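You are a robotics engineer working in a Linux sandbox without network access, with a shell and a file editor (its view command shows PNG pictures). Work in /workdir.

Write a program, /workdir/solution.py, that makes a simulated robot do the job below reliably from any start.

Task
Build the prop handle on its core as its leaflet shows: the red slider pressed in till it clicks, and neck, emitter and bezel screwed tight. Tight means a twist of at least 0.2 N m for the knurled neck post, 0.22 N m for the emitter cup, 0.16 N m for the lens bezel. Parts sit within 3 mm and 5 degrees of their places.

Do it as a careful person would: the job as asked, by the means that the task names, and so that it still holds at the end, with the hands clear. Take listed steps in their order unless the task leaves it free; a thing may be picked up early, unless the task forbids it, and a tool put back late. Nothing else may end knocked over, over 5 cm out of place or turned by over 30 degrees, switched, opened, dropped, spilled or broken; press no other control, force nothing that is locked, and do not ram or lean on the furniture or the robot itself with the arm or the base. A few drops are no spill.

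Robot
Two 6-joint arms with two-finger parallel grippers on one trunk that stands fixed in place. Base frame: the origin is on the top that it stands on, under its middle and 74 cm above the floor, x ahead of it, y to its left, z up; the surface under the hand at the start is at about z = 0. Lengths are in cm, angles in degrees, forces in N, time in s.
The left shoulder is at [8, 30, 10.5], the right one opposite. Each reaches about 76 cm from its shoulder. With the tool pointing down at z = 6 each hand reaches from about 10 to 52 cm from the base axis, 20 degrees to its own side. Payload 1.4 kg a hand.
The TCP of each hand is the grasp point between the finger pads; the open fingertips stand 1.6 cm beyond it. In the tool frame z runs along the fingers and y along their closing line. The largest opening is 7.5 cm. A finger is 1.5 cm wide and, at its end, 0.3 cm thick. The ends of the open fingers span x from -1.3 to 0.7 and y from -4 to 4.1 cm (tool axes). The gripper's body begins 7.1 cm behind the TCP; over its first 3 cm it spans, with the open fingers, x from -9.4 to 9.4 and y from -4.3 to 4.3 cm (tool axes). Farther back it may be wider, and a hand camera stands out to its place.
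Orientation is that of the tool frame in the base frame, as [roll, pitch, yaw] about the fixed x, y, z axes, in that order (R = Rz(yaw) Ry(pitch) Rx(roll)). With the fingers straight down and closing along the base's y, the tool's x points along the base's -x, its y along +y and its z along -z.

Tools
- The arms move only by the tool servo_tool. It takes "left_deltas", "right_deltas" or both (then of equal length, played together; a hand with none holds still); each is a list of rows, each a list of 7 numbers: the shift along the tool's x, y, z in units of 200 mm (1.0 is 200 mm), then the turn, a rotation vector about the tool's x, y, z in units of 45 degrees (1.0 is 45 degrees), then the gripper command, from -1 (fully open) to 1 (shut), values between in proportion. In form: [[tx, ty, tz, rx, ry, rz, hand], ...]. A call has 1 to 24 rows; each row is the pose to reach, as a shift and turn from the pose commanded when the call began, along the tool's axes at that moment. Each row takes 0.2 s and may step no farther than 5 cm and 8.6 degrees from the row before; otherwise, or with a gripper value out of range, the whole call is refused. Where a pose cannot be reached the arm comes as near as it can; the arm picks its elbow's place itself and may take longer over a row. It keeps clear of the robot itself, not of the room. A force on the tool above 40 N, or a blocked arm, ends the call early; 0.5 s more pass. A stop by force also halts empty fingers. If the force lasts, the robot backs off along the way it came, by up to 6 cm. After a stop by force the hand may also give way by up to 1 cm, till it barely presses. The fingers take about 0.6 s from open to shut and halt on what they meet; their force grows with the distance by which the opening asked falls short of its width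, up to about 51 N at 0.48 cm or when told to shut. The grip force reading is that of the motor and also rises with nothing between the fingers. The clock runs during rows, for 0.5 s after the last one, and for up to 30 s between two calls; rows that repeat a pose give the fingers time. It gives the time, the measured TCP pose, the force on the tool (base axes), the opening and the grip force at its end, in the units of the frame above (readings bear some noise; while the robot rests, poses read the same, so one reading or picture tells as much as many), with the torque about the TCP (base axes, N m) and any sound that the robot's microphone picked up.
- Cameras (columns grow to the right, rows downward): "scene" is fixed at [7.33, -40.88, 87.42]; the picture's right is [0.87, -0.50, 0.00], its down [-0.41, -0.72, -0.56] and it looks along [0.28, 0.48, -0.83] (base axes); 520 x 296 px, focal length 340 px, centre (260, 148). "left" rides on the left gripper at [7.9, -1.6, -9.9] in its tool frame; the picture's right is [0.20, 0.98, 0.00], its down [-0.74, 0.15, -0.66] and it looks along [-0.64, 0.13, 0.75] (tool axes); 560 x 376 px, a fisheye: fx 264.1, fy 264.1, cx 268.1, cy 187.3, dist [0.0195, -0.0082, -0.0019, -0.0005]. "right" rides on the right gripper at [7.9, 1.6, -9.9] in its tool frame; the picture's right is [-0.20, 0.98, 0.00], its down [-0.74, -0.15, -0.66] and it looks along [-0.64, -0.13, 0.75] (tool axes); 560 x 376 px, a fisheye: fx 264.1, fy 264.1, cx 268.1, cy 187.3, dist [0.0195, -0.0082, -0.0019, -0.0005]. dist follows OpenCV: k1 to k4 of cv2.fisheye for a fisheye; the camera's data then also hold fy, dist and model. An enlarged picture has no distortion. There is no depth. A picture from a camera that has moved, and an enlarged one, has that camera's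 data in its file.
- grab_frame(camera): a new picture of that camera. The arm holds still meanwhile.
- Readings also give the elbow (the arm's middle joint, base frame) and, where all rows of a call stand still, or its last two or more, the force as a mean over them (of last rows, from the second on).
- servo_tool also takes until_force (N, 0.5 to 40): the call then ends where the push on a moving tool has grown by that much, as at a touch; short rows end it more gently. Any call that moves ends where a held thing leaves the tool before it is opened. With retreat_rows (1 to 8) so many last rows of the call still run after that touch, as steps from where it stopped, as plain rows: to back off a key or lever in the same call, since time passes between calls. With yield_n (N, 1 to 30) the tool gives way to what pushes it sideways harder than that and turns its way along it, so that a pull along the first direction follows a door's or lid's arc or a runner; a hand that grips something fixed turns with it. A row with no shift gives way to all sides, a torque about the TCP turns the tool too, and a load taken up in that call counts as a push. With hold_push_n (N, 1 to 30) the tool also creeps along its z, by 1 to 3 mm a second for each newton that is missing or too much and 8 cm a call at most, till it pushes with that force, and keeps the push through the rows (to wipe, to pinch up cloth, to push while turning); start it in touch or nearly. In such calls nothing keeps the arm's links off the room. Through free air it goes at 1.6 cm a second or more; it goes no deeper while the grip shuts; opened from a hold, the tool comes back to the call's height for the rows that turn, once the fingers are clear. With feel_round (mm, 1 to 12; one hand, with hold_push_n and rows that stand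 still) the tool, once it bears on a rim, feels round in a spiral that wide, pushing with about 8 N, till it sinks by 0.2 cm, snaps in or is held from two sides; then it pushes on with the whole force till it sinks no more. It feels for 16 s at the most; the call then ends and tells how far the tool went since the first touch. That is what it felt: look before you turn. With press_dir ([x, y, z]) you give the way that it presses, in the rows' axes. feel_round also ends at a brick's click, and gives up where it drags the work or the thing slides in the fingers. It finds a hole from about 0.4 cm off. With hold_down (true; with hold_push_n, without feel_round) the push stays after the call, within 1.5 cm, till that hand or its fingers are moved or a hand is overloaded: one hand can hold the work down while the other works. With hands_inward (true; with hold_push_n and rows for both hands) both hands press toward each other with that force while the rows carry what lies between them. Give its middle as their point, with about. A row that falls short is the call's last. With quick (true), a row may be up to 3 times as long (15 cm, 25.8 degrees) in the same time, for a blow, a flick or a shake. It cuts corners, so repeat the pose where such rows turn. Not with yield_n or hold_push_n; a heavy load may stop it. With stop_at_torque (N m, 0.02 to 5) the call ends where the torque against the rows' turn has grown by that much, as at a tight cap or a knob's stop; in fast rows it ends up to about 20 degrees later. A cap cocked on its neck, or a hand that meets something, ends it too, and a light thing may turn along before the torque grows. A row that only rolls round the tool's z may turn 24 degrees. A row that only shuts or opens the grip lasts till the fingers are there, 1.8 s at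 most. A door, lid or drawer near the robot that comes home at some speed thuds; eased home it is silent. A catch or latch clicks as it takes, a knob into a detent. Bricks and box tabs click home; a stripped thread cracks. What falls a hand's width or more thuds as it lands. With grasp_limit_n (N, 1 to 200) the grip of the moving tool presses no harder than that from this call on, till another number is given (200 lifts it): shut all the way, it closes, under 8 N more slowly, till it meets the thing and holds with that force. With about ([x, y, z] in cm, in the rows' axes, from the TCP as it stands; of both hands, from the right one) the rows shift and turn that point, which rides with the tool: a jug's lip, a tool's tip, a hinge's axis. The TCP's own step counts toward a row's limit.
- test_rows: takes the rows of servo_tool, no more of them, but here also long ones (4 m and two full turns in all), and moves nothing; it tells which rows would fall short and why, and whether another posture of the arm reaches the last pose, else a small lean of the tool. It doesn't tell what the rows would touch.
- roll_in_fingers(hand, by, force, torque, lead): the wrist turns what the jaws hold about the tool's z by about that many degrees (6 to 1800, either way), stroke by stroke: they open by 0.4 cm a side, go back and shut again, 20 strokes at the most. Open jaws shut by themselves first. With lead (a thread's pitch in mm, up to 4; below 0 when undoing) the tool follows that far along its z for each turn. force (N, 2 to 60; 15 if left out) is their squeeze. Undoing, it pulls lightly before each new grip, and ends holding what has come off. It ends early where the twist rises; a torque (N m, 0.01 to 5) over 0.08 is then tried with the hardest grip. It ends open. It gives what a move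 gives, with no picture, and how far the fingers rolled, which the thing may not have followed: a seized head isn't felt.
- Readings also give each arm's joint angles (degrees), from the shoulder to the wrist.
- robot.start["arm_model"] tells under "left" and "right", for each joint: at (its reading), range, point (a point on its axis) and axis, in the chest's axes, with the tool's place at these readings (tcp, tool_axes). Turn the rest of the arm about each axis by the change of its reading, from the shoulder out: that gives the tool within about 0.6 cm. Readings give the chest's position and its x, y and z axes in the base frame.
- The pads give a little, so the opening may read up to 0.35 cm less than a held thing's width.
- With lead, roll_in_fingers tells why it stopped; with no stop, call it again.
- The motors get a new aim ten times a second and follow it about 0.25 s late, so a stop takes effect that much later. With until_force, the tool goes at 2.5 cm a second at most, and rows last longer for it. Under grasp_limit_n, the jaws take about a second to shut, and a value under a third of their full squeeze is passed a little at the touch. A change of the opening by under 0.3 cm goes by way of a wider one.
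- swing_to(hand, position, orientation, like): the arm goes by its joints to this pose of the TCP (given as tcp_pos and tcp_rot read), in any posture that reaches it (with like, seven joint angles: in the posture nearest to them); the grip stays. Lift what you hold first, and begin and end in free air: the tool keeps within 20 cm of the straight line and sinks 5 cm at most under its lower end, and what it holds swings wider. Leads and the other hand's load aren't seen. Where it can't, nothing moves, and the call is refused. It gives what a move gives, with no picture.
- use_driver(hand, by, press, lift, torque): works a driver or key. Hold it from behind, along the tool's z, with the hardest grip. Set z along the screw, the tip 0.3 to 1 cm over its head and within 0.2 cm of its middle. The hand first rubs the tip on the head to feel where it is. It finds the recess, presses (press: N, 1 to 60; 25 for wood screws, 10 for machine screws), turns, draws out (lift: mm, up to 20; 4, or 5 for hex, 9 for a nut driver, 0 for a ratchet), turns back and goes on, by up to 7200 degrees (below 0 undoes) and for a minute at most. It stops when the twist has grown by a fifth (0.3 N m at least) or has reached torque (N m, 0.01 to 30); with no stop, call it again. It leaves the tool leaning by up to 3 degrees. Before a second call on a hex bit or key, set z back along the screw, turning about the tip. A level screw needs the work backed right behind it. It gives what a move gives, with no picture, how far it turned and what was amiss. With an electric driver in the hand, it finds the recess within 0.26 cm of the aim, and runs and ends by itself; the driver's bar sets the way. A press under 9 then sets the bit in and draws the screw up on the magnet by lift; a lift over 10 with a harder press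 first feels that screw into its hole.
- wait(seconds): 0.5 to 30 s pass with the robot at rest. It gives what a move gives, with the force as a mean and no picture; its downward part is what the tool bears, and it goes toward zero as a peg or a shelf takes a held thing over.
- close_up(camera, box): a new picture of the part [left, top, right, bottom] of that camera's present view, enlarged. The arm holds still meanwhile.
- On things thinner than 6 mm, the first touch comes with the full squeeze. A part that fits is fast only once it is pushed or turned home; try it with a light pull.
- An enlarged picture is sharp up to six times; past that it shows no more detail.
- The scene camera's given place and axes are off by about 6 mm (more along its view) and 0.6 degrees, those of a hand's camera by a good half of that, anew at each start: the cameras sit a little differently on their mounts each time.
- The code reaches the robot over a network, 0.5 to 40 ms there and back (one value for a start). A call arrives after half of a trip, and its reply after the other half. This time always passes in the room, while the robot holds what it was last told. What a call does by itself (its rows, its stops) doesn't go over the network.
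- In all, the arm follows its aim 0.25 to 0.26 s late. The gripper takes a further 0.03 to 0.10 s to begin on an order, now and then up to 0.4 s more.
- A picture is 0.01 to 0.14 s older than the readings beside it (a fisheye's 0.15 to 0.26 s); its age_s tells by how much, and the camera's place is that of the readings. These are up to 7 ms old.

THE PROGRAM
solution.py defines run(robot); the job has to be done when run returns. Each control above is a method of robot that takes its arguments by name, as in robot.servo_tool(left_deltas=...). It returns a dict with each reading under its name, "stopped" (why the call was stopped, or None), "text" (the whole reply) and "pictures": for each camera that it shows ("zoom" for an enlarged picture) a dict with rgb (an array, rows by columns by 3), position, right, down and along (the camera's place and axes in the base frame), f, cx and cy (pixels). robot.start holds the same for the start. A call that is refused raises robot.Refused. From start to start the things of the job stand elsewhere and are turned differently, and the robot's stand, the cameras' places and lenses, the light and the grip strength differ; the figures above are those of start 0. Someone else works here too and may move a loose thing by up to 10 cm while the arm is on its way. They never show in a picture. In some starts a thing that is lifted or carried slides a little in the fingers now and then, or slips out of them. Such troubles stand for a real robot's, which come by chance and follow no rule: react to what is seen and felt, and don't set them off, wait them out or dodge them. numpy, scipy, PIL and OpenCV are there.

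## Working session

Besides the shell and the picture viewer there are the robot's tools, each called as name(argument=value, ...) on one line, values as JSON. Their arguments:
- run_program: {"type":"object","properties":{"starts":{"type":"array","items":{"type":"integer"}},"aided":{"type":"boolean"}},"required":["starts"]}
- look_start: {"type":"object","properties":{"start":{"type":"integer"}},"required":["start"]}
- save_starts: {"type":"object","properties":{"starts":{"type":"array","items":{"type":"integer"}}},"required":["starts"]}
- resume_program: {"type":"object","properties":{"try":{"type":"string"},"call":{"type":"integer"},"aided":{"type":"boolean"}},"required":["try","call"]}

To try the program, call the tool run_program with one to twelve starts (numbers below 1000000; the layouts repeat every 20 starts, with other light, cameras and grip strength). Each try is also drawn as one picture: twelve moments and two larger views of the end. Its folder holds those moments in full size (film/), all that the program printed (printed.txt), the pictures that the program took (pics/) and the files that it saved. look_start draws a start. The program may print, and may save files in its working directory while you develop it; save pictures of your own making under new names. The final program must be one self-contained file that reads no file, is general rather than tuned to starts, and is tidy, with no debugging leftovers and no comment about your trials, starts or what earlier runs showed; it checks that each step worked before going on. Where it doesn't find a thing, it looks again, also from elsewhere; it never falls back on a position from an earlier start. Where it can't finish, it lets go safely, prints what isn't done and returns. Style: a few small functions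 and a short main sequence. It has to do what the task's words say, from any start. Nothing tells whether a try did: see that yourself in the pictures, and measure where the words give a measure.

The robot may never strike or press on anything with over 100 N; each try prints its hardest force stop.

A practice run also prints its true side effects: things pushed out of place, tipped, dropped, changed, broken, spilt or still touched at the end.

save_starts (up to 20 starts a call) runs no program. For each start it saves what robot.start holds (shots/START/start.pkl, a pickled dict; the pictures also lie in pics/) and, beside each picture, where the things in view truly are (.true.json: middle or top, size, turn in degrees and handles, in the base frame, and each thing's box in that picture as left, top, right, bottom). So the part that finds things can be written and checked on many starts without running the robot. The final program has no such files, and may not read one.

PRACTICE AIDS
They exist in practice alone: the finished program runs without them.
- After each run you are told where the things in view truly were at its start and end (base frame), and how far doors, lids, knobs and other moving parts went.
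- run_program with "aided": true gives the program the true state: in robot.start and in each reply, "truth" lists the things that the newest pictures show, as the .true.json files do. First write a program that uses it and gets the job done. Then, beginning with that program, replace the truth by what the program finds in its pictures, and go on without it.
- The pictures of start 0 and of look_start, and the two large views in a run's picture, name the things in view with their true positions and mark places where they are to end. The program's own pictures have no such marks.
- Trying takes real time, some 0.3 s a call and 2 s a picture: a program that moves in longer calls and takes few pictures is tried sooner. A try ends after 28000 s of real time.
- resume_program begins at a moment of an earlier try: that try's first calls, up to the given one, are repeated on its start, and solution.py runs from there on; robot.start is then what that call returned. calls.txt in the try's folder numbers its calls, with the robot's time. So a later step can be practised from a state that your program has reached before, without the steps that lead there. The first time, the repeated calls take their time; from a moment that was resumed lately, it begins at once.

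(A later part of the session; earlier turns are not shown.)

```bash
cd /workdir; cat src/f_job.py
```

```text
# ---------------------------------------------------------------- the work

# Where a hand stands to look over the table: x, y to its own side, z and heading.
LOOKOUTS = [(20, 16, 15, -30), (26, 26, 15, 0), (24, 20, 15, -85), (26, 36, 14, 55), (38, 24, 14, -60), (26, 20, 13, -125),
            (24, 40, 12, 100)]


class Workshop:
    """The two arms at the kit."""

    def __init__(self, robot):
        self.robot, self.kit = robot, Kit((33, 3))
        self.arms = [Arm(robot, 'left'), Arm(robot, 'right')]
        self.worker = self.arms[0]  # the arm that has last gone for a part
        self.seat, self.entry = np.eye(4), 0.  # where the present part belongs, and how far above that it enters
        self.mishaps, self.caught = 0, False  # how many it has had, and whether its thread or latch has taken it

    def other(self, arm):
        return self.arms[arm is self.arms[0]]

    def around(self, arm):
        """All that an arm has to keep clear of; the other arm comes last."""
        other = self.other(arm)
        return self.kit.obstacles() + [Spheres(other.spheres(other.T, other.gap) + [0, 0, 0, 2])]

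    def hands(self):
        return [finger for arm in self.arms for finger in arm.fingers()]

    def travel(self, arm, goal, rest=3):
        arm.watching = None
        reply = arm.follow(route(arm, goal, self.around(arm), arm.load), rest=rest)
        if reply['stopped']:
            raise Trouble(f'the {arm.name} arm was stopped on its way: {reply["stopped"]}')

    def room_for(self, arm, T, work, enough):
        """How far an arm at a pose keeps from the other arm at some poses (work), if that is not enough."""
        return min(Spheres(self.other(arm).spheres(W, OPEN)).clearance(arm.spheres(T, OPEN), enough) for W in work)

    def park(self, arm, work=()):
        """Takes an arm back to its side, away from the other arm and its next poses."""
        rests = [pose((x, y * arm.side, 17), leaning(heading * arm.side, 30)) for x, y, heading in ((26, 32, 0), (24, 42, 35))]
        work = [self.other(arm).T, *work]
        self.travel(arm, max(rests, key=lambda T: self.room_for(arm, T, work, 6 + 3 * self.mishaps)), rest=0)

    def make_way(self, arm, work):
        """Parks the other arm, if it is near these poses of an arm."""
        other, enough = self.other(arm), 3.5 + 3 * self.mishaps
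        if self.room_for(other, other.T, work, enough) < enough:
            self.park(other, work)

    # ------------------------------------------------------------ finding

    def find_kit(self):
        """Finds the kit in a hand camera's view: the best of some fits that begin at several places in front of the robot."""
        for x, y, heading in ((22, 26, -25), (26, 30, -50), (24, 28, 0)):
            for arm in self.arms:
                self.travel(arm, pose((x, y * arm.side, 15), leaning(heading * arm.side, 0)))
                view, (J, _) = arm.look(), arm.model.camera_errors(arm.q, arm.play)
                C, guesses = J @ arm.model.C @ J.T + spread([3, 2.5, 0], 0), [(32, y) for y in range(-9, 22, 6)]
                trials = [(Fit([view], Kit(guess).landmarks(), view.eye, C, arm.fingers()), guess) for guess in guesses]
                fit, guess = max(trials, key=lambda trial: trial[0].score)
                if fit.score > .45:
                    return Kit(guess + (fit.x[:3] @ fit.motion[:3, :3])[:2])
        raise Trouble('the kit is not to be seen')

    def calibrate(self, arm):
        """Looks at the kit from several sides, to learn how the arm differs from its readings."""
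        self.travel(arm, pose((30, 28 * arm.side, 15), leaning(0, 30)))
        arm.find_fingers()
        good = 0
        for x, y, z, heading, lean in [(4, 22, 12, 0, 0), (2, 19, 11, -45, 15), (-5, 24, 10, 10, 35), (-5, 26, 17, -20, 20),
                                       (0, 15, 21, -45, 40), (-2, 25, 11, -60, 35), (-8, 16, 14, 0, 25), (4, 30, 14, -40, 25)]:
            T = pose(self.kit.board.p + (x, y * arm.side, z), leaning(heading * arm.side, lean))
            if good < 6 and fits(arm, [T], OPEN, self.around(arm), 1.):
                self.travel(arm, T)
                good += arm.register(arm.look(), self.kit.landmarks(), self.hands()) is not None
        self.park(arm)
        if good < 3:
            raise Trouble(f'the {arm.name} camera does not find the kit')

    def survey(self):
        """Finds the kit, calibrates both arms on it, and finds the parts that lie loose."""
        self.kit = self.find_kit()
        for arm in self.arms:
            self.calibrate(arm)
        self.search()

    def lookouts(self, near):
        """Arms and their poses from which the table is seen: at first over a point, if one is given, and round it."""
        shift, close = np.random.default_rng(self.mishaps).normal(size=4) * min(self.mishaps, 2), []
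        posts = [(arm, pose((x, y * arm.side, z) + shift[:3] * [1.5, 1.5, 0], leaning(heading * arm.side + 8 * shift[3], 0)))
                 for x, y, z, heading in LOOKOUTS for arm in self.arms[::-1]]
        if near is None:
            return posts
        for turn, arm in product((0, 50, -50), (self.worker, self.other(self.worker))):
            heading = bearing(arm, near) + turn + 8 * shift[3]
            close.append((arm, pose(near * [1, 1, 0] + rot(2, heading) @ (-5, 0, 14), leaning(heading, 5))))
        return close + sorted(posts, key=lambda post: np.linalg.norm(post[1][:3, 3] - near))

    def search(self, near=None):
        """Looks over the table from one place after another, till no part is missing."""
        for arm, T in self.lookouts(near):
            if self.kit.missing() and fits(arm, [T], OPEN, self.kit.obstacles(), 1., 2):
                try:
                    self.make_way(arm, [T])
                    arm.opening = OPEN
                    self.travel(arm, T)
                except Trouble:
                    continue
                self.spot(arm)

    def spot(self, arm):
        """Takes a close look at all that has the colour of a missing part, and notes the parts that it finds."""
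        view, blockers = arm.look(), arm.fingers() + self.around(arm)[-1:]
        arm.register(view, self.kit.landmarks(), blockers)
        for name, spot in strangers(view, self.kit, blockers, sorted(self.kit.missing())):
            part = name in self.kit.missing() and recognise(arm.look(spot, 5), name, spot, self.kit, blockers)
            if part:
                part.loose = True
                self.kit.parts.insert(0, part)

    def sight(self, arm, part):
        """Looks whether a waiting part is where it was taken to be, and corrects its pose."""
        arm.register(arm.look(), self.kit.landmarks(), self.hands())
        view = arm.look(part.middle, 4.5)
        if part.loose:
            seen = recognise(view, part.name, part.middle, self.kit, self.hands(), part)
        else:
            others = [other for other in self.kit.landmarks() if other is not part] + self.kit.fittings[:3] + [self.kit.board]
            seen, fit = refit(view, part, [.4, .4, .08], [.7, .7, 3], self.hands() + others)
            seen = self.kit.levelled(seen, view.eye) if fit.score > .35 else None
        if seen is None:
            if part.loose or self.mishaps:
                self.kit.parts.remove(part)
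            raise Trouble(f'the {part.name} is not where it was')
        change, part.T = twist_between(part.T, seen.T, part.middle), seen.T
        if np.linalg.norm(change[:3]) > 1.2 or np.degrees(np.linalg.norm(change[3:])) > 10:
            raise Trouble(f'the {part.name} lies otherwise than it seemed')

    # ------------------------------------------------------------ picking up and putting down

    def pick(self, arm, part, grasp):
        """Takes a waiting part and lifts it clear."""
        self.worker = arm
        self.make_way(arm, [above(part.T @ grasp, distance) for distance in (0, 6)])
        arm.opening = width_of(part.name, grasp) + 1.6
        self.travel(arm, above(part.T @ grasp, 4))
        self.sight(arm, part)
        G = part.T @ grasp
        arm.follow([above(G, 1.2)], step=1.5, rest=1)
        if arm.follow([G], step=.4, until_force=8)['stopped'] and np.linalg.norm((arm.T - G)[:3, 3]) > .3:
            arm.follow([above(G, 4)])
            raise Trouble(f'the fingers met something at the {part.name}')
        arm.settle(G, .12)
        arm.grip(0, grasp_limit_n=200)
        arm.load = part.at(inv(arm.T) @ part.T)
        arm.load.T[1, 3] -= apply(arm.load.T @ grasp, PAD * UP)[1]
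        if arm.holds():
            arm.follow([raised(arm.T, 1.8)], step=.6, free=False)
        if not arm.holds():
            arm.load = None
            arm.grip(width_of(part.name, grasp) + 1.6)
            arm.follow([above(G, 4)], step=2)
            if self.mishaps % 2:
                self.kit.parts.remove(part)
            raise Trouble(f'the fingers have missed the {part.name}')
        self.kit.parts.remove(part)
        on_core = np.linalg.norm((part.p - self.kit.stack[0].p)[:2]) < 1
        arm.follow([raised(arm.target, max(4, on_core * (self.kit.stack[0].height - part.p[2])))], step=1 if on_core else 2)
        self.check_grip(arm)

    def check_grip(self, arm):
        if not arm.holds():
            raise Trouble(f'the {arm.load.name} has slipped from the fingers')

    def let_go(self, arm):
        """Opens the fingers and draws the hand back."""
        arm.load = None
        arm.grip(arm.gap + 1.2)
        here = arm.T
        away = [pose(rot(2, heading_of(here)) @ (-4.5, 0, dz)) @ here for dz in (2.5, 1, 4, 0)]
        arm.follow([max(away, key=lambda T: min(arm.clearance(T, arm.gap, self.around(arm), limit=1.), arm.room(T) / 4))], step=1.5, rest=3)

    def set_down(self, arm):
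        """Puts the held part on a free place. It may topple there, so it counts as missing."""
        ways = list(placings(arm, self.kit, arm.load, self.kit.free_places(), self.mishaps, anyhow=True))
        if not ways:
            raise Trouble(f'there is no place to put the {arm.load.name} down')
        G = next((part for part in ways[:30] if self.plan(settled(part, self.kit))), ways[0]).T @ inv(arm.load.T)
        self.make_way(arm, [G, raised(G, 6)])
        self.travel(arm, raised(G, 4), rest=0)
        arm.follow([raised(G, 1.2)], step=1.5, rest=1)
        arm.follow([raised(G, .1)], step=.3, until_force=4)
        arm.load = None
        arm.grip(arm.gap + 1.2)
        arm.follow([raised(G, 4)], step=1.5)

    def rearrange(self, part):
        """Lays a part down in a handier way."""
        places = self.kit.free_places()
        for arm, grasp in grasps(self.arms, self.kit, part, range(-180, 180, 15), 45 if part.tilt > 135 else 0, self.mishaps):
            if any(placings(arm, self.kit, part.at(inv(grasp)), places, 0)):
                self.pick(arm, part, grasp)
                return self.set_down(arm)
        self.kit.parts.remove(part)

    # ------------------------------------------------------------ leading a part to its seat

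    def plan(self, part):
        return plan(self.arms, self.kit, part, self.seat, self.entry, self.mishaps)

    def watch(self, arm, point, work):
        """Brings an arm to where its camera sees a point from the side of the other hand's poses (work)."""
        best = heading_of(work[0]) - 85 * arm.side
        if arm.watching is not None and abs(arm.watching[0] - best) < 25 and np.linalg.norm(arm.watching[1] - point) < 3:
            if self.room_for(arm, arm.T, work, 3.5) >= 3.5:
                return
        for heading in sorted(range(-120, 121, 10), key=lambda h: abs(h - best) + .3 * abs(h - bearing(arm, point))):
            for distance, height, lean in ((11, 9, 48), (14, 10, 50), (7, 8, 50), (13, -6, 63), (9, -4, 63)):
                T = pose(point + rot(2, heading) @ (-distance, 0, height), leaning(heading, lean))
                if fits(arm, [T], OPEN, self.kit.obstacles(), 1.) and self.room_for(arm, T, work, 4) >= 4:
                    arm.opening = OPEN
                    self.travel(arm, T)
                    arm.watching = heading, point
                    return
        raise Trouble(f'the {arm.name} arm finds no place to watch from')

    def bring(self, name):
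        """Takes a part and holds it over the stack. Gives the arm, and the seats to which it can turn the part."""
        part = next((part for part in self.kit.parts if part.name == name), None)
        if part is None:
            raise Trouble(f'the {name} is not to be seen')
        way = self.plan(part)
        if way is None:
            self.rearrange(part)
            raise Trouble(f'no grasp fits the {name} as it lay')
        arm, grasp, seats = way
        start = raised(seats[len(seats) // 2], self.entry)
        work = [raised(start, dz) @ grasp for dz in (0, 4, -min(9, self.entry))]
        self.make_way(arm, work)
        self.pick(arm, part, grasp)
        self.travel(arm, raised(start, 2.5) @ inv(arm.load.T), rest=0)
        self.watch(self.other(arm), start[:3, 3], work)
        return arm, seats

    def measure(self, arm, point, doubt):
        """Sees from both hands how the held part lies to the stack, and corrects its pose in the hand."""
        held, axes, blockers = arm.load.at(arm.T @ arm.load.T), np.kron(np.eye(2), arm.T[:3, :3]), self.hands()
        x, C = np.zeros(6), axes @ spread(np.array([1, .4, 1]) * doubt, np.array([3, 10, 3]) * doubt) @ axes.T
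        if held.name != 'slider' and not is_across(held.name, inv(arm.load.T)):
            C[5, 5] += np.radians(10 * doubt) ** 2
        origin, seen = apply(arm.T, PAD * UP), 0
        for eye in (arm, self.other(arm)):
            view, moved = eye.look(point, 3.4), held.at(twist(x, origin) @ held.T)
            anchor = eye.register(view, self.kit.stack, blockers + [moved], enough=.3, doubt=.1)
            sight = unit(point - view.eye)
            depth, nod = np.r_[.25 * sight, 0, 0, 0], np.r_[0, 0, 0, np.radians(2) * unit(np.cross(sight, UP))]
            noise = spread(.02, .5) + np.outer(depth, depth) + np.outer(nod, nod)
            fit = Fit([view], [moved], origin, C + noise, blockers + self.kit.stack)
            if anchor and fit.score > .3:
                x, C = fit.update(x, C, np.eye(6), noise)
                seen += 1
        arm.load = held.at(inv(arm.T) @ twist(x, origin) @ held.T)
        return seen

    def align(self, arm, goal, doubt=.3):
        """Holds the part at a goal near the stack, as both cameras see it."""
        for _ in range(5):
            arm.rest()
            self.check_grip(arm)
            before = arm.T @ arm.load.T
            seen = self.measure(arm, before[:3, 3] + .3 * UP, doubt)
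            change, doubt = twist_between(before, arm.T @ arm.load.T), .15 if seen == 2 else .5
            arm.settle(goal @ inv(arm.load.T))
            if seen == 2 and np.linalg.norm(change[:3]) < .15 and np.degrees(np.linalg.norm(change[3:])) < 2:
                return

    def height(self, arm, seat):
        return (arm.T @ arm.load.T)[2, 3] - seat[2, 3]

    def lead_down(self, arm, seat, depth, slack):
        """Lowers the held part to depth cm over its seat. Where it meets something, it is aligned anew."""
        entry = self.entry
        for attempt in range(7):
            arm.follow([raised(seat, entry + .6) @ inv(arm.load.T)], step=.8, rest=1)
            aim = pose(rot(2, 90 * attempt) @ (.12 * (attempt > 1), 0, 0)) @ seat
            self.align(arm, raised(aim, entry + .3))
            for dz, step in ((max(entry - 1.6, depth), .2), (depth, .5)):
                if arm.follow([raised(aim, dz) @ inv(arm.load.T)], step=step, until_force=5 + attempt, free=False)['stopped'] or dz == depth:
                    break
            self.check_grip(arm)
            if self.height(arm, seat) < depth + slack:
                return
            entry = min(entry, self.height(arm, seat))
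        raise Trouble(f'the {arm.load.name} does not go on')

    def eyes(self, arm, point):
        """The arms as they stand, and then as they see a point from elsewhere."""
        yield from (arm, self.other(arm))
        for eye in (arm, self.other(arm)):
            try:
                eye.watching = None
                self.watch(eye, point, [self.other(eye).T])
                yield eye
            except Trouble:
                continue

    def check_seat(self, arm, done=True):
        """Makes sure that the topmost part sits as it should. If not, it is struck off the stack and waits where it is seen."""
        *rest, part = self.kit.stack
        sightings = []
        for eye in self.eyes(arm, part.middle):
            view = eye.look(part.middle, 4.5)
            eye.register(view, rest + [self.kit.holder], self.hands() + [part], enough=.3, doubt=.1)
            guesses = [part.at(part.T @ pose(R=rot(2, turn))) for turn in range(0, 360, 3 if part.name in DRAG else 360)]
            seen, fit = max((refit(view, guess, [.06, .06, .15], [.5, .5, 4], self.hands() + rest) for guess in guesses),
                            key=evidence)
            turn = wrapped(heading_of(seen.T) - heading_of(part.T)) * (part.name in DRAG)
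            if fit.score > .35 and done and abs(fit.x[2]) < .25 and abs(turn) < 2.5:
                part.T = part.T @ pose(R=rot(2, turn))
                return
            sightings.append((fit.score, seen))
        self.kit.stack.pop()
        score, seen = max(sightings, key=lambda sighting: sighting[0])
        if score > .45:
            self.kit.parts.insert(0, seen)
        raise Trouble(f'the {part.name} does not sit on the stack as it should')

    def leave(self, arm, seat):
        """Leaves the held part at its seat."""
        self.kit.stack.append(arm.load.at(seat))
        self.let_go(arm)
        self.check_seat(arm)

    # ------------------------------------------------------------ the three ways to mount a part

    def slip_on(self, arm, seats):
        """Lowers a part on to the stack, as far as the hand can go."""
        seat, lowest = seats[len(seats) // 2], self.entry
        while lowest > .05 and fits(arm, [raised(seat, max(lowest - .2, .05)) @ inv(arm.load.T)], arm.gap + .3, self.kit.obstacles(), .1):
            lowest = max(lowest - .2, .05)
        self.lead_down(arm, seat, lowest, .3)
        self.leave(arm, seat)

    def press_in(self, arm, seats):
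        """Leads a part into its slot and presses it till it clicks."""
        arm.clicked = False
        self.lead_down(arm, seats[0], .1, .9)
        for force in (1.5, 3, 4.5, 6):
            if not arm.clicked:
                arm.press(raised(seats[0], .1) @ inv(arm.load.T), force)
        arm.press(seats[0] @ inv(arm.load.T), 0)
        if not arm.clicked:
            raise Trouble(f'the {arm.load.name} has not clicked')
        self.caught = True
        self.leave(arm, seats[0])

    def screw_on(self, arm, seats):
        """Screws a part on, stroke by stroke, till it is tight."""
        seats = seats[len(seats) // 2 - 5:][:11]
        self.lead_down(arm, seats[5], THREAD - .1, .3)
        (pitch, tight), grasp, height = SCREWED[arm.load.name], inv(arm.load.T), self.height(arm, seats[0])
        self.make_way(arm, [T @ grasp for T in seats[::2]])
        self.caught, opening, stroke, drag = True, arm.gap + 1, seats[5:], []
        for _ in range(50):
            heights = height - .1 - pitch * np.arange(len(stroke)) * STEP / 360
            if arm.follow([raised(T, dz) @ grasp for T, dz in zip(stroke, heights)][1:], turn=8, free=False, stop_at_torque=tight)['stopped']:
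                if self.tighten(arm, seats, grasp, opening, np.median(drag or 0) + 1.6 * tight):
                    return self.leave(arm, seats[0])
            drag.append(arm.moment[2])
            height, stroke = max(heights[-1] + .1, 0), seats
            self.regrip(arm, [raised(T, height) @ grasp for T in seats], opening)
        raise Trouble(f'the {arm.load.name} does not get tight')

    def regrip(self, arm, stroke, opening):
        """Opens the fingers, goes back to the beginning of a stroke and grips again."""
        arm.grip(opening)
        arm.follow([T for T in stroke[:0:-1] if wrapped(heading_of(T) - heading_of(arm.T)) > 3] + stroke[:1], turn=8, rest=1)
        arm.grip(0)
        self.check_grip(arm)

    def tighten(self, arm, seats, grasp, opening, torque):
        """Turns on in small steps till the twist, read at rest, has come to torque."""
        self.regrip(arm, [T @ grasp for T in seats], opening)
        turn, twists = 0, [0.]
        while np.mean(twists[-2:]) <= torque and turn < STEP * (len(seats) - 2):
            turn += 2 if twists[-1] > torque / 2 else 4
            arm.follow([seats[0] @ pose(R=rot(2, -turn)) @ grasp], free=False, rest=3)
            twists.append(arm.moment[2])
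        arm.follow([arm.T], free=False)
        return np.mean(twists[-2:]) > torque

    # ------------------------------------------------------------ mishaps

    def empty_hand(self):
        """Lets a part go that is on the stack or lost, and puts any other down."""
        arm = self.worker
        if arm.load:
            offset = (arm.T @ arm.load.T - self.seat)[:3, 3]
            if self.caught or arm.gap < .3 or np.hypot(*offset[:2]) < 1 and offset[2] < self.entry - .3:
                self.let_go(arm)
            else:
                arm.follow([raised(arm.T, 2)], step=1)
                self.set_down(arm)

    def recover(self, name):
        """Empties the hand and finds the part again. Tells whether it has slid down to its seat by itself."""
        self.empty_hand()
        near, simple = apply(self.worker.T, PAD * UP), name not in (*SCREWED, 'slider')
        if name in self.kit.missing() and np.linalg.norm((near - self.seat[:3, 3])[:2]) < 6:
            self.kit.stack.append(Body(name, SHAPES[name], raised(self.seat, 0 if simple else THREAD)))
            try:
                self.check_seat(self.worker, done=simple)
                return True
            except Trouble:
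                pass
        self.search(near)
        return False

    def mount(self, name, height):
        """Mounts the next part, with its foot at this height. After a mishap it clears up and tries again."""
        (self.seat, self.entry), self.caught = self.kit.seat(name, height), False
        work = self.press_in if name == 'slider' else self.screw_on if name in SCREWED else self.slip_on
        for self.mishaps in range(10):
            try:
                if not (self.mishaps and self.recover(name)):
                    work(*self.bring(name))
                return
            except Trouble as trouble:
                print(f'Mishap: {trouble}.')
                if self.caught:
                    break
        self.empty_hand()
        raise Trouble(f'the {name} could not be mounted')


def run(robot):
    shop, to_do = Workshop(robot), list(LEAFLET)
    try:
        shop.survey()
        while to_do:
            shop.mount(*to_do[0])
            to_do.pop(0)
        print('The handle is built.')
    except Trouble as trouble:
        print(f'Stopped: {trouble}. Not mounted: {", ".join(name for name, _ in to_do)}.')
    for arm in shop.arms:
        try:
            shop.park(arm)
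        except Trouble as trouble:
            print(f'Not parked: {trouble}.')
```

```bash
cd /workdir; cat src/d_kit.py
```

```text
# ---------------------------------------------------------------- the kit

def ring(radius, height, chamfer=.08, hole=.46):
    return Lathe((hole, 0), (radius - chamfer, 0), (radius, chamfer), (radius, height - chamfer),
                 (radius - chamfer, height), (hole, height), (hole, 0))


def fin(radius):
    return Lathe((.46, 0), (.85, 0), (.85, .2), (radius - .06, .2), (radius, .26), (radius, .74), (radius - .06, .8),
                 (.85, .8), (.85, 1), (.46, 1), (.46, 0))


def post(top):
    """The profile of a post with a threaded end."""
    return (.395, top - 1.42), (.365, top - 1.4), (.365, top - .2), (.3, top), (0, top)


def bar(x, y, foot, top, chamfer):
    """A block of these half sizes with bevelled edges, and a chamfer at its foot."""
    levels = (foot, chamfer), (foot + chamfer, 0), (top - .02, 0), (top, .02)
    return Hull([(sx * (x - inset - bevel), sy * (y - inset - .02 + bevel), z)
                 for z, inset in levels for bevel, sx, sy in product((0, .02), (-1, 1), (-1, 1))])


def wire(corners, height, radius):
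    """Straight pieces of round wire that lie level, from corner to corner."""
    pieces = []
    for a, b in zip(np.array(corners), np.array(corners[1:])):
        side = np.r_[unit(b - a)[::-1] * [-1, 1], 0]
        section = [radius * (side * np.cos(t) + UP * np.sin(t)) for t in np.linspace(0, 2 * np.pi, 12, endpoint=False)]
        pieces.append(Hull([np.r_[end, height] + s for end in (a, b) for s in section]))
    return pieces


SHAPES = {
    'belt ring': [ring(1.75, .5), *wire([(-.71, -1.4), (-.83, -3), (-.47, -3.34), (.47, -3.34), (.83, -3), (.71, -1.4)], .25, .17)],
    'collar': [ring(1.98, 1, .09)],
    'leather ring': [ring(1.735, 1.6, .12)],
    'brass spacer': [ring(1.8, .5)],
    'housing': [ring(1.75, 4.2), block((-3.12, -1.42), (-1.04, 1.04), (1.45, 4.18)),
                block((-2.83, -2.08), (-.75, .75), (4.17, 4.19), hollow=True)],
    'slider': [bar(.34, .7, .05, 2, .1), bar(.31, .69, 2, 3.6, .02)],
    'copper ring': [ring(1.75, .7, .15)],
    'neck': [Lathe((0, 0), (1.28, 0), (1.34, .06), (1.34, 1.74), (1.28, 1.8), (.395, 1.8), *post(5.8))],
    'small fin': [fin(1.5)],
    'medium fin': [fin(1.9)],
    'large fin': [fin(2.3)],
    'cup': [Lathe((0, 0), (1.22, 0), (1.28, .06), (1.28, .6), (2.06, 1.28), (2.06, 2.42), (2.01, 2.57), (1.66, 2.57),
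                  (1.66, 3.16), (1.42, 3.16), (1.42, 1.8), (0, 1.8))],
    'lamp': [Lathe((0, 0), (1.28, 0), (1.345, .07), (1.345, 2.2), (1.245, 2.3), (.99, 2.3), (.93, 2.24), (.93, 1.7), (0, 1.7))],
    'lens': [Lathe((0, 0), (.79, 0), (.88, .09), (.88, .52), (.79, .61), (1.305, .61), (1.325, .63), (1.325, 1.38), (1.02, 1.38),
                   (1.02, 1.69), (.76, 1.92), (.4, 2.02), (0, 2.08))],
    'bezel': [Lathe((1.75, 1), (1.75, 0), (2.07, 0), (2.14, .08), (2.14, 2.62), (2.07, 2.7), (1.1, 2.7), (1.1, 2.3), (1.75, 2.3),
                    (1.75, 1))],
    'core': [Lathe((0, 3.6), (.395, 3.6), *post(19.05))],
    'holder': [Lathe((0, 1.2), (4, 1.2), (4, 2.9), (3.8, 3.1), (0, 3.1))],
    'peg': [Lathe((0, 1.2), (.88, 1.2), (.88, 2), (.37, 2), (.37, 3.3), (0, 3.3))],
    'slider rest': [block((-1.16, 1.16), (-1.55, 1.55), (1.2, 2.35))],
    'lens rest': [block((-1.6, 1.6), (-1.6, 1.6), (1.2, 2))],
    'board': [block((-13.3, 38), (-43, 43), (0, 1.2))],
    'leaflet': [Hull([(x, y, z) for x, z in ((19.1, 1.2), (37, 30.5), (38, 1.2)) for y in (-21.5, 21.5)])],
    'table and walls': [block((-99, 99), (-99, 99), (-9, 0)), block((39, 60), (-99, 99), (0, 99)),
                        block((-99, 99), (-80, -57), (0, 99))],
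    'trunk': [Lathe((0, 0), (6.3, 0), (6.3, 8), (4, 11), (4, 70), (0, 70)), block((-6, 12), (18.5, 41.5), (0, 7)),
              block((-6, 12), (-41.5, -18.5), (0, 7))],
}
# The leaflet: the parts in their order, and the height of each one's foot on the core.
LEAFLET = [('belt ring', 3.6), ('collar', 4.1), ('leather ring', 5.1), ('brass spacer', 6.7), ('leather ring', 7.2),
           ('brass spacer', 8.8), ('leather ring', 9.3), ('brass spacer', 10.9), ('leather ring', 11.4), ('housing', 13),
           ('slider', 15.2), ('copper ring', 17.2), ('neck', 17.9), ('small fin', 19.7), ('medium fin', 20.7),
           ('large fin', 21.7), ('cup', 22.7), ('lamp', 24.5), ('lens', 26.2), ('bezel', 25.2)]
# Where the parts wait, on the kit's board. Lamp, lens and bezel lie anywhere.
PEGS = [('belt ring', 0, 11), ('collar', 7.8, 26), ('leather ring', -7.8, 18.5), ('leather ring', 7.8, 11),
        ('leather ring', 0, 18.5), ('leather ring', 7.8, 18.5), ('brass spacer', 0, 33.5), ('brass spacer', -7.8, 26),
        ('brass spacer', -7.8, 11), ('housing', 0, 26), ('copper ring', -7.8, -26.6), ('small fin', -7.8, -11),
        ('medium fin', 7.8, -26.6), ('large fin', 0, -11), ('neck', 0, -18.8), ('cup', 7.8, -18.8)]
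# How high above its foot a part is gripped, and its width there.
GRIPS = {'belt ring': (.25, 3.35), 'collar': (.5, 3.8), 'leather ring': (.9, 3.3), 'brass spacer': (.25, 3.4),
         'housing': (3.8, 3.35), 'slider': (3.1, 1.4), 'copper ring': (.45, 3.3), 'neck': (1.85, 2.65),
         'small fin': (.55, 3), 'medium fin': (.55, 3.8), 'large fin': (.55, 4.6), 'cup': (2, 4.2), 'lamp': (2, 2.7),
         'lens': (1.35, 2.67), 'bezel': (1.9, 4.25)}
# Gripped across, along their x, two parts have another middle and width.
ACROSS = {'housing': (-.73, 4.78), 'slider': (0, .58)}
CLOCKED = ('belt ring', 'housing', 'slider')
TWO_SIDED = ('belt ring', 'collar', 'leather ring', 'brass spacer', 'copper ring', 'small fin', 'medium fin', 'large fin')
# A screwed part's thread: its pitch (cm) and the least twist that makes it tight (N m).
SCREWED = {'neck': (.125, .2), 'cup': (.125, .22), 'bezel': (.15, .16)}
# Tightening the neck and the cup drags the rings under them clockwise, so these go on turned back by as many degrees.
DRAG = {'belt ring': 1, 'housing': 7}
BOARD, PEG, HOLDER, THREAD = 1.2, 2., 3.1, .5
# The board's colour (see chroma), and how the parts' colours differ from it; the others are grey.
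BOARD_COLOUR, GREY = (.11, .03, -.14), (-.2, 0, .2)
COLOURS = {'leather ring': (.15, -.07, -.08), 'brass spacer': (.21, .17, -.38), 'neck': (.29, .17, -.46), 'slider': (.62, -.29, -.33),
           'copper ring': (.33, 0, -.33), 'lamp': (-.55, -.05, .6), 'lens': (-.42, .35, .07), 'bezel': (.37, -.04, -.33)}


def body(name, p):
    return Body(name, SHAPES[name], pose(p))


class Kit:
    """What is known of the things: the parts that wait, the stack on the core, and what stands fixed."""

    def __init__(self, middle):
        def at(name, x=0., y=0., z=0.):
            return body(name, np.r_[middle, 0] + (x, y, z))
        self.parts = [at(name, x, y, PEG) for name, x, y in PEGS] + [at('slider', 7.8, -11, BOARD)]
        self.holder, self.board, self.stack = at('holder', -.8, .07), at('board'), [at('core', -.8, .07)]
        self.fittings = [self.holder, at('slider rest', 7.8, -11), at('lens rest', 0, -26.6)] + [at('peg', x, y) for _, x, y in PEGS]
        self.room = [self.board, at('leaflet'), at('table and walls'), body('trunk', (0, 0, 0))]

    def ground(self, points, overhang=0.):
        """The height of the board or the table under some points."""
        return BOARD * (self.board.shapes[0].distance(points * [1, 1, 0] - self.board.p + BOARD / 2 * UP) < overhang)

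    def floor(self, point, overhang):
        """The same under one point, unless that is over the core's holder."""
        return HOLDER if np.linalg.norm((point - self.holder.p)[:2]) < 4 + overhang else self.ground(point, overhang)

    def levelled(self, part, eye):
        """A part that is seen to stand about upright on table, board or peg is taken to stand exactly so."""
        pegs = [PEG for fitting in self.fittings[2:] if np.linalg.norm((fitting.p - part.p)[:2]) < 1.5]
        floor = min((0, BOARD, *pegs), key=lambda z: abs(z - part.p[2]))
        if part.tilt > 6 or abs(floor - part.p[2]) > .9:
            return part
        middle = part.middle + (eye - part.middle) * (floor - part.p[2]) / (eye - part.middle)[2]
        return part.at(pose((*middle[:2], floor), rot(2, heading_of(part.T))))

    def missing(self):
        """The names of the parts that neither wait at a known place nor sit on the core."""
        names = [name for name, _ in LEAFLET]
        for part in self.parts + self.stack[1:]:
            names.remove(part.name)
        return set(names)

    def seat(self, name, height):
        """The next part's pose on the stack, and how far above that it enters."""
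        if name == 'slider':
            housing = self.stack[-1]
            return housing.T @ pose((-2.45, 0, height - housing.p[2])), housing.p[2] + housing.height - height
        top = max(part.p[2] + part.height for part in self.stack)
        return self.stack[0].T @ pose(height * UP, rot(2, DRAG.get(name, 0))), top - height

    def free_places(self):
        """Level places on board and table with room for a part and the fingers."""
        places = np.array(list(product(range(14, 54, 3), range(-45, 48, 3), [0])), float)
        places[:, 2] = self.ground(places, 3)
        things = self.obstacles(self.board)
        return [place for place in places[places[:, 2] == self.ground(places, -3)]
                if all(thing.clearance(np.array([[*place + 3.6 * UP, 3.5], [*place + 2 * UP, 1.9]]), 0) >= 0 for thing in things)]

    def landmarks(self):
        return self.parts + self.stack + [self.holder]

    def obstacles(self, but=None):
        return [thing for thing in self.room + self.stack + self.parts + self.fittings if thing is not but]


def chroma(logs):
    """The logarithms of a colour's channels, less their mean."""
    return logs - logs.mean(-1, keepdims=True)


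def background(logs, seen):
    """The smooth colours of a surface that is seen at some cells of a grid, without what lies on it."""
    median = np.median(logs[seen], axis=0)
    weight = np.float32(seen & (np.linalg.norm(chroma(logs - median), axis=-1) < .2) & (np.abs(logs - median).mean(-1) < .6))
    return (cv2.blur(logs * weight[..., None], (45, 45)) + .01 * median) / (cv2.blur(weight, (45, 45))[..., None] + .01)


def strangers(view, kit, blockers, names, cell=.3):
    """Where a view shows something in the colour of one of these parts, before board or table: the largest first."""
    grid = np.stack(np.meshgrid(np.arange(-3, 66, cell), np.arange(-57, 60, cell), [0], indexing='ij'), -1)[:, :, 0]
    grid[..., 2] = kit.ground(grid) + .1
    free, on_board = np.linalg.norm(grid - view.eye, axis=-1) < 50, grid[..., 2] > BOARD
    free[free] = unhidden(view, grid[free], [*blockers, *kit.obstacles()])
    free = cv2.erode(free.astype(np.uint8), np.ones((3, 3))) > 0
    if (free & on_board).sum() < 100:
        return []
    logs = 2 * np.log(sample(cv2.GaussianBlur(view.tones, (0, 0), .7), view.project(grid).clip(0, view.size - 1)))
    board = background(logs, free & on_board)
    usual = np.where(on_board[..., None], board, background(logs, free & ~on_board) if (free & ~on_board).any() else board)
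    change, found = np.linalg.norm(chroma(logs - usual), axis=-1), []
    odd = free & (change + .3 * np.abs((logs - usual).mean(-1)) > .27)
    for name in names:
        misfit = np.linalg.norm(chroma(logs - board) - COLOURS.get(name, GREY), axis=-1)
        mask = cv2.morphologyEx((odd & (misfit < np.minimum(change, .4))).astype(np.uint8), cv2.MORPH_CLOSE, np.ones((3, 3)))
        count, labels = cv2.connectedComponents(cv2.morphologyEx(mask, cv2.MORPH_OPEN, np.ones((3, 3))))
        blobs = [grid[labels == label] for label in range(1, count)]
        found += [(len(blob), name, blob.mean(0)) for blob in blobs if 1.5 < len(blob) * cell ** 2 < 70]
    return [blob[1:] for blob in sorted(found, key=lambda blob: -blob[0])]


@lru_cache(None)
def corners_of(name, first=0):
    """Points whose hull covers a part's shapes, from the first on."""
    turns = [rot(2, degrees) for degrees in range(0, 360, 15)]
    return np.concatenate([shape.corners if isinstance(shape, Hull) else [R @ (r, 0, z) for R in turns for r, z in shape.profile]
                           for shape in SHAPES[name][first:]])


def resting(name, R, place):
    """A part that is turned by R and stands with its middle over a place."""
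    corners = corners_of(name) @ R.T
    return Body(name, SHAPES[name], pose(place - [*(corners.min(0) + corners.max(0))[:2] / 2, corners[:, 2].min()], R))


def attitudes(name):
    """Ways in which a part may lie, some 15 degrees apart; the slider lies on one of its faces."""
    if name == 'slider':
        return [rot(2, yaw) @ R for yaw in range(0, 360, 6) for R in (np.eye(3), rot(0, 90), rot(1, 90))]
    return [rot(2, yaw) @ rot(1, tilt) @ rot(2, spin) for tilt in range(0, 91 if name in TWO_SIDED else 181, 15)
            for yaw in np.linspace(0, 360, max(1, round(24 * np.sin(np.radians(tilt)))), endpoint=False)
            for spin in range(0, 360, 15 if name in CLOCKED else 360)]


def candidates(view, name, spot, kit, scale):
    """The poses of a part, resting about in line with a spot, whose outlines match a view best."""
    matcher, slope, found = Matcher(view, scale / 9, 20), (view.eye - spot) / (view.eye - spot)[2], []
    for R in attitudes(name):
        rise = np.ptp(corners_of(name) @ R[2]) / 2
        ground = kit.floor(spot + slope * (rise + BOARD / 2 - spot[2]), .5)
        middle = spot + slope * (rise + ground - spot[2])
        part = resting(name, R, middle - rise * UP)
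        _, pixels, normals, _ = outline(view, [part], spacing=scale / 6)
        distinct = np.unique(pixels * 4 // scale @ (1, 999), return_index=True)[1]
        match = (matcher.match(pixels[distinct], normals[distinct]) - .15) * (len(distinct) + 8)
        shift = np.array(np.unravel_index(match.argmax(), match.shape)[::-1]) - 20
        ray = view.ray(view.project(middle) + shift * matcher.shrink)
        found.append((match.max(), part.at(pose(view.eye + ray * (middle - view.eye)[2] / ray[2] - middle) @ part.T)))
    return [part for _, part in sorted(found, key=lambda candidate: -candidate[0])[:24]]


def refit(view, part, shift, turn, blockers):
    """A part as it fits a view near its given pose, and the fit."""
    fit = Fit([view], [part], part.middle, spread(shift, turn), blockers, guesses=2)
    return part.at(fit.motion @ part.T), fit


def evidence(trial):
    """How much speaks for a part and its fit: the edges that are found count for it, the others against it."""
    return trial[1].count * (trial[1].score - (.38 if trial[0].tilt < 30 else .44))


def coloured(view, part, blockers):
    """Whether what a view shows within a part's outline has its colour rather than the board's."""
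    pixels = outline(view, [part], blockers)[1]
    seen = chroma(2 * np.log(sample(view.tones, (.85 * pixels + .15 * pixels.mean(0))[None])[0])) - BOARD_COLOUR
    return np.mean(np.linalg.norm(seen - COLOURS.get(part.name, GREY), axis=1) < np.linalg.norm(seen, axis=1)) > .3


def improved(view, parts, blockers, rounds, turns=(0, 0, 180)):
    """The best fit that is found from some poses of a part, by nudging the best ones and turning them over."""
    trials, random = [refit(view, part, .3, 5, blockers) for part in parts], np.random.default_rng(0)
    for count in range(rounds, 0, -1):
        for (part, _), turn in product(sorted(trials, key=evidence)[-count:], turns):
            nudge = twist(random.normal(size=6) * [.1, .1, .1, .07, .07, .07] * (turn == 0), part.middle)
            trials.append(refit(view, part.at(nudge @ part.T @ twist([0, 0, 0, np.radians(turn), 0, 0], part.height / 2 * UP)), .3, 5, blockers))
    return max(trials, key=evidence)


def share_in_sight(view, part, blockers):
    return len(outline(view, [part], blockers)[0]) / (len(outline(view, [part])[0]) + 1)


def recognise(view, name, spot, kit, blockers, guess=None):
    """A part as it lies, if a view shows it in line with a spot. A guess at it is kept unless another way fits better."""
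    scale, blockers = view.f / np.linalg.norm(view.eye - spot), [*blockers, *kit.obstacles(guess)]
    if guess and share_in_sight(view, guess, blockers) < .4:
        return guess
    small = view.shrunk(max(1, scale / 22))
    best = improved(small, candidates(view, name, spot, kit, scale), blockers, 4, (0, 0, 180 * (name not in TWO_SIDED)))
    ends_alike = name in ('lamp', 'bezel') and abs(angle(best[0].T[:3, 2], view.eye - best[0].middle) - 90) < 15
    if guess:
        trial = improved(small, [guess], blockers, 2, (0, 0))
        best = trial if ends_alike or evidence(trial) > .7 * evidence(best) else best
    elif ends_alike or share_in_sight(view, best[0], blockers) < .55:
        return None
    if evidence(best) > 12 and (best[1].score > .65 or best[1].score > .5 and coloured(view, best[0], blockers)):
        return kit.levelled(refit(view, best[0], .1, 2, blockers)[0], view.eye)
    return None
```

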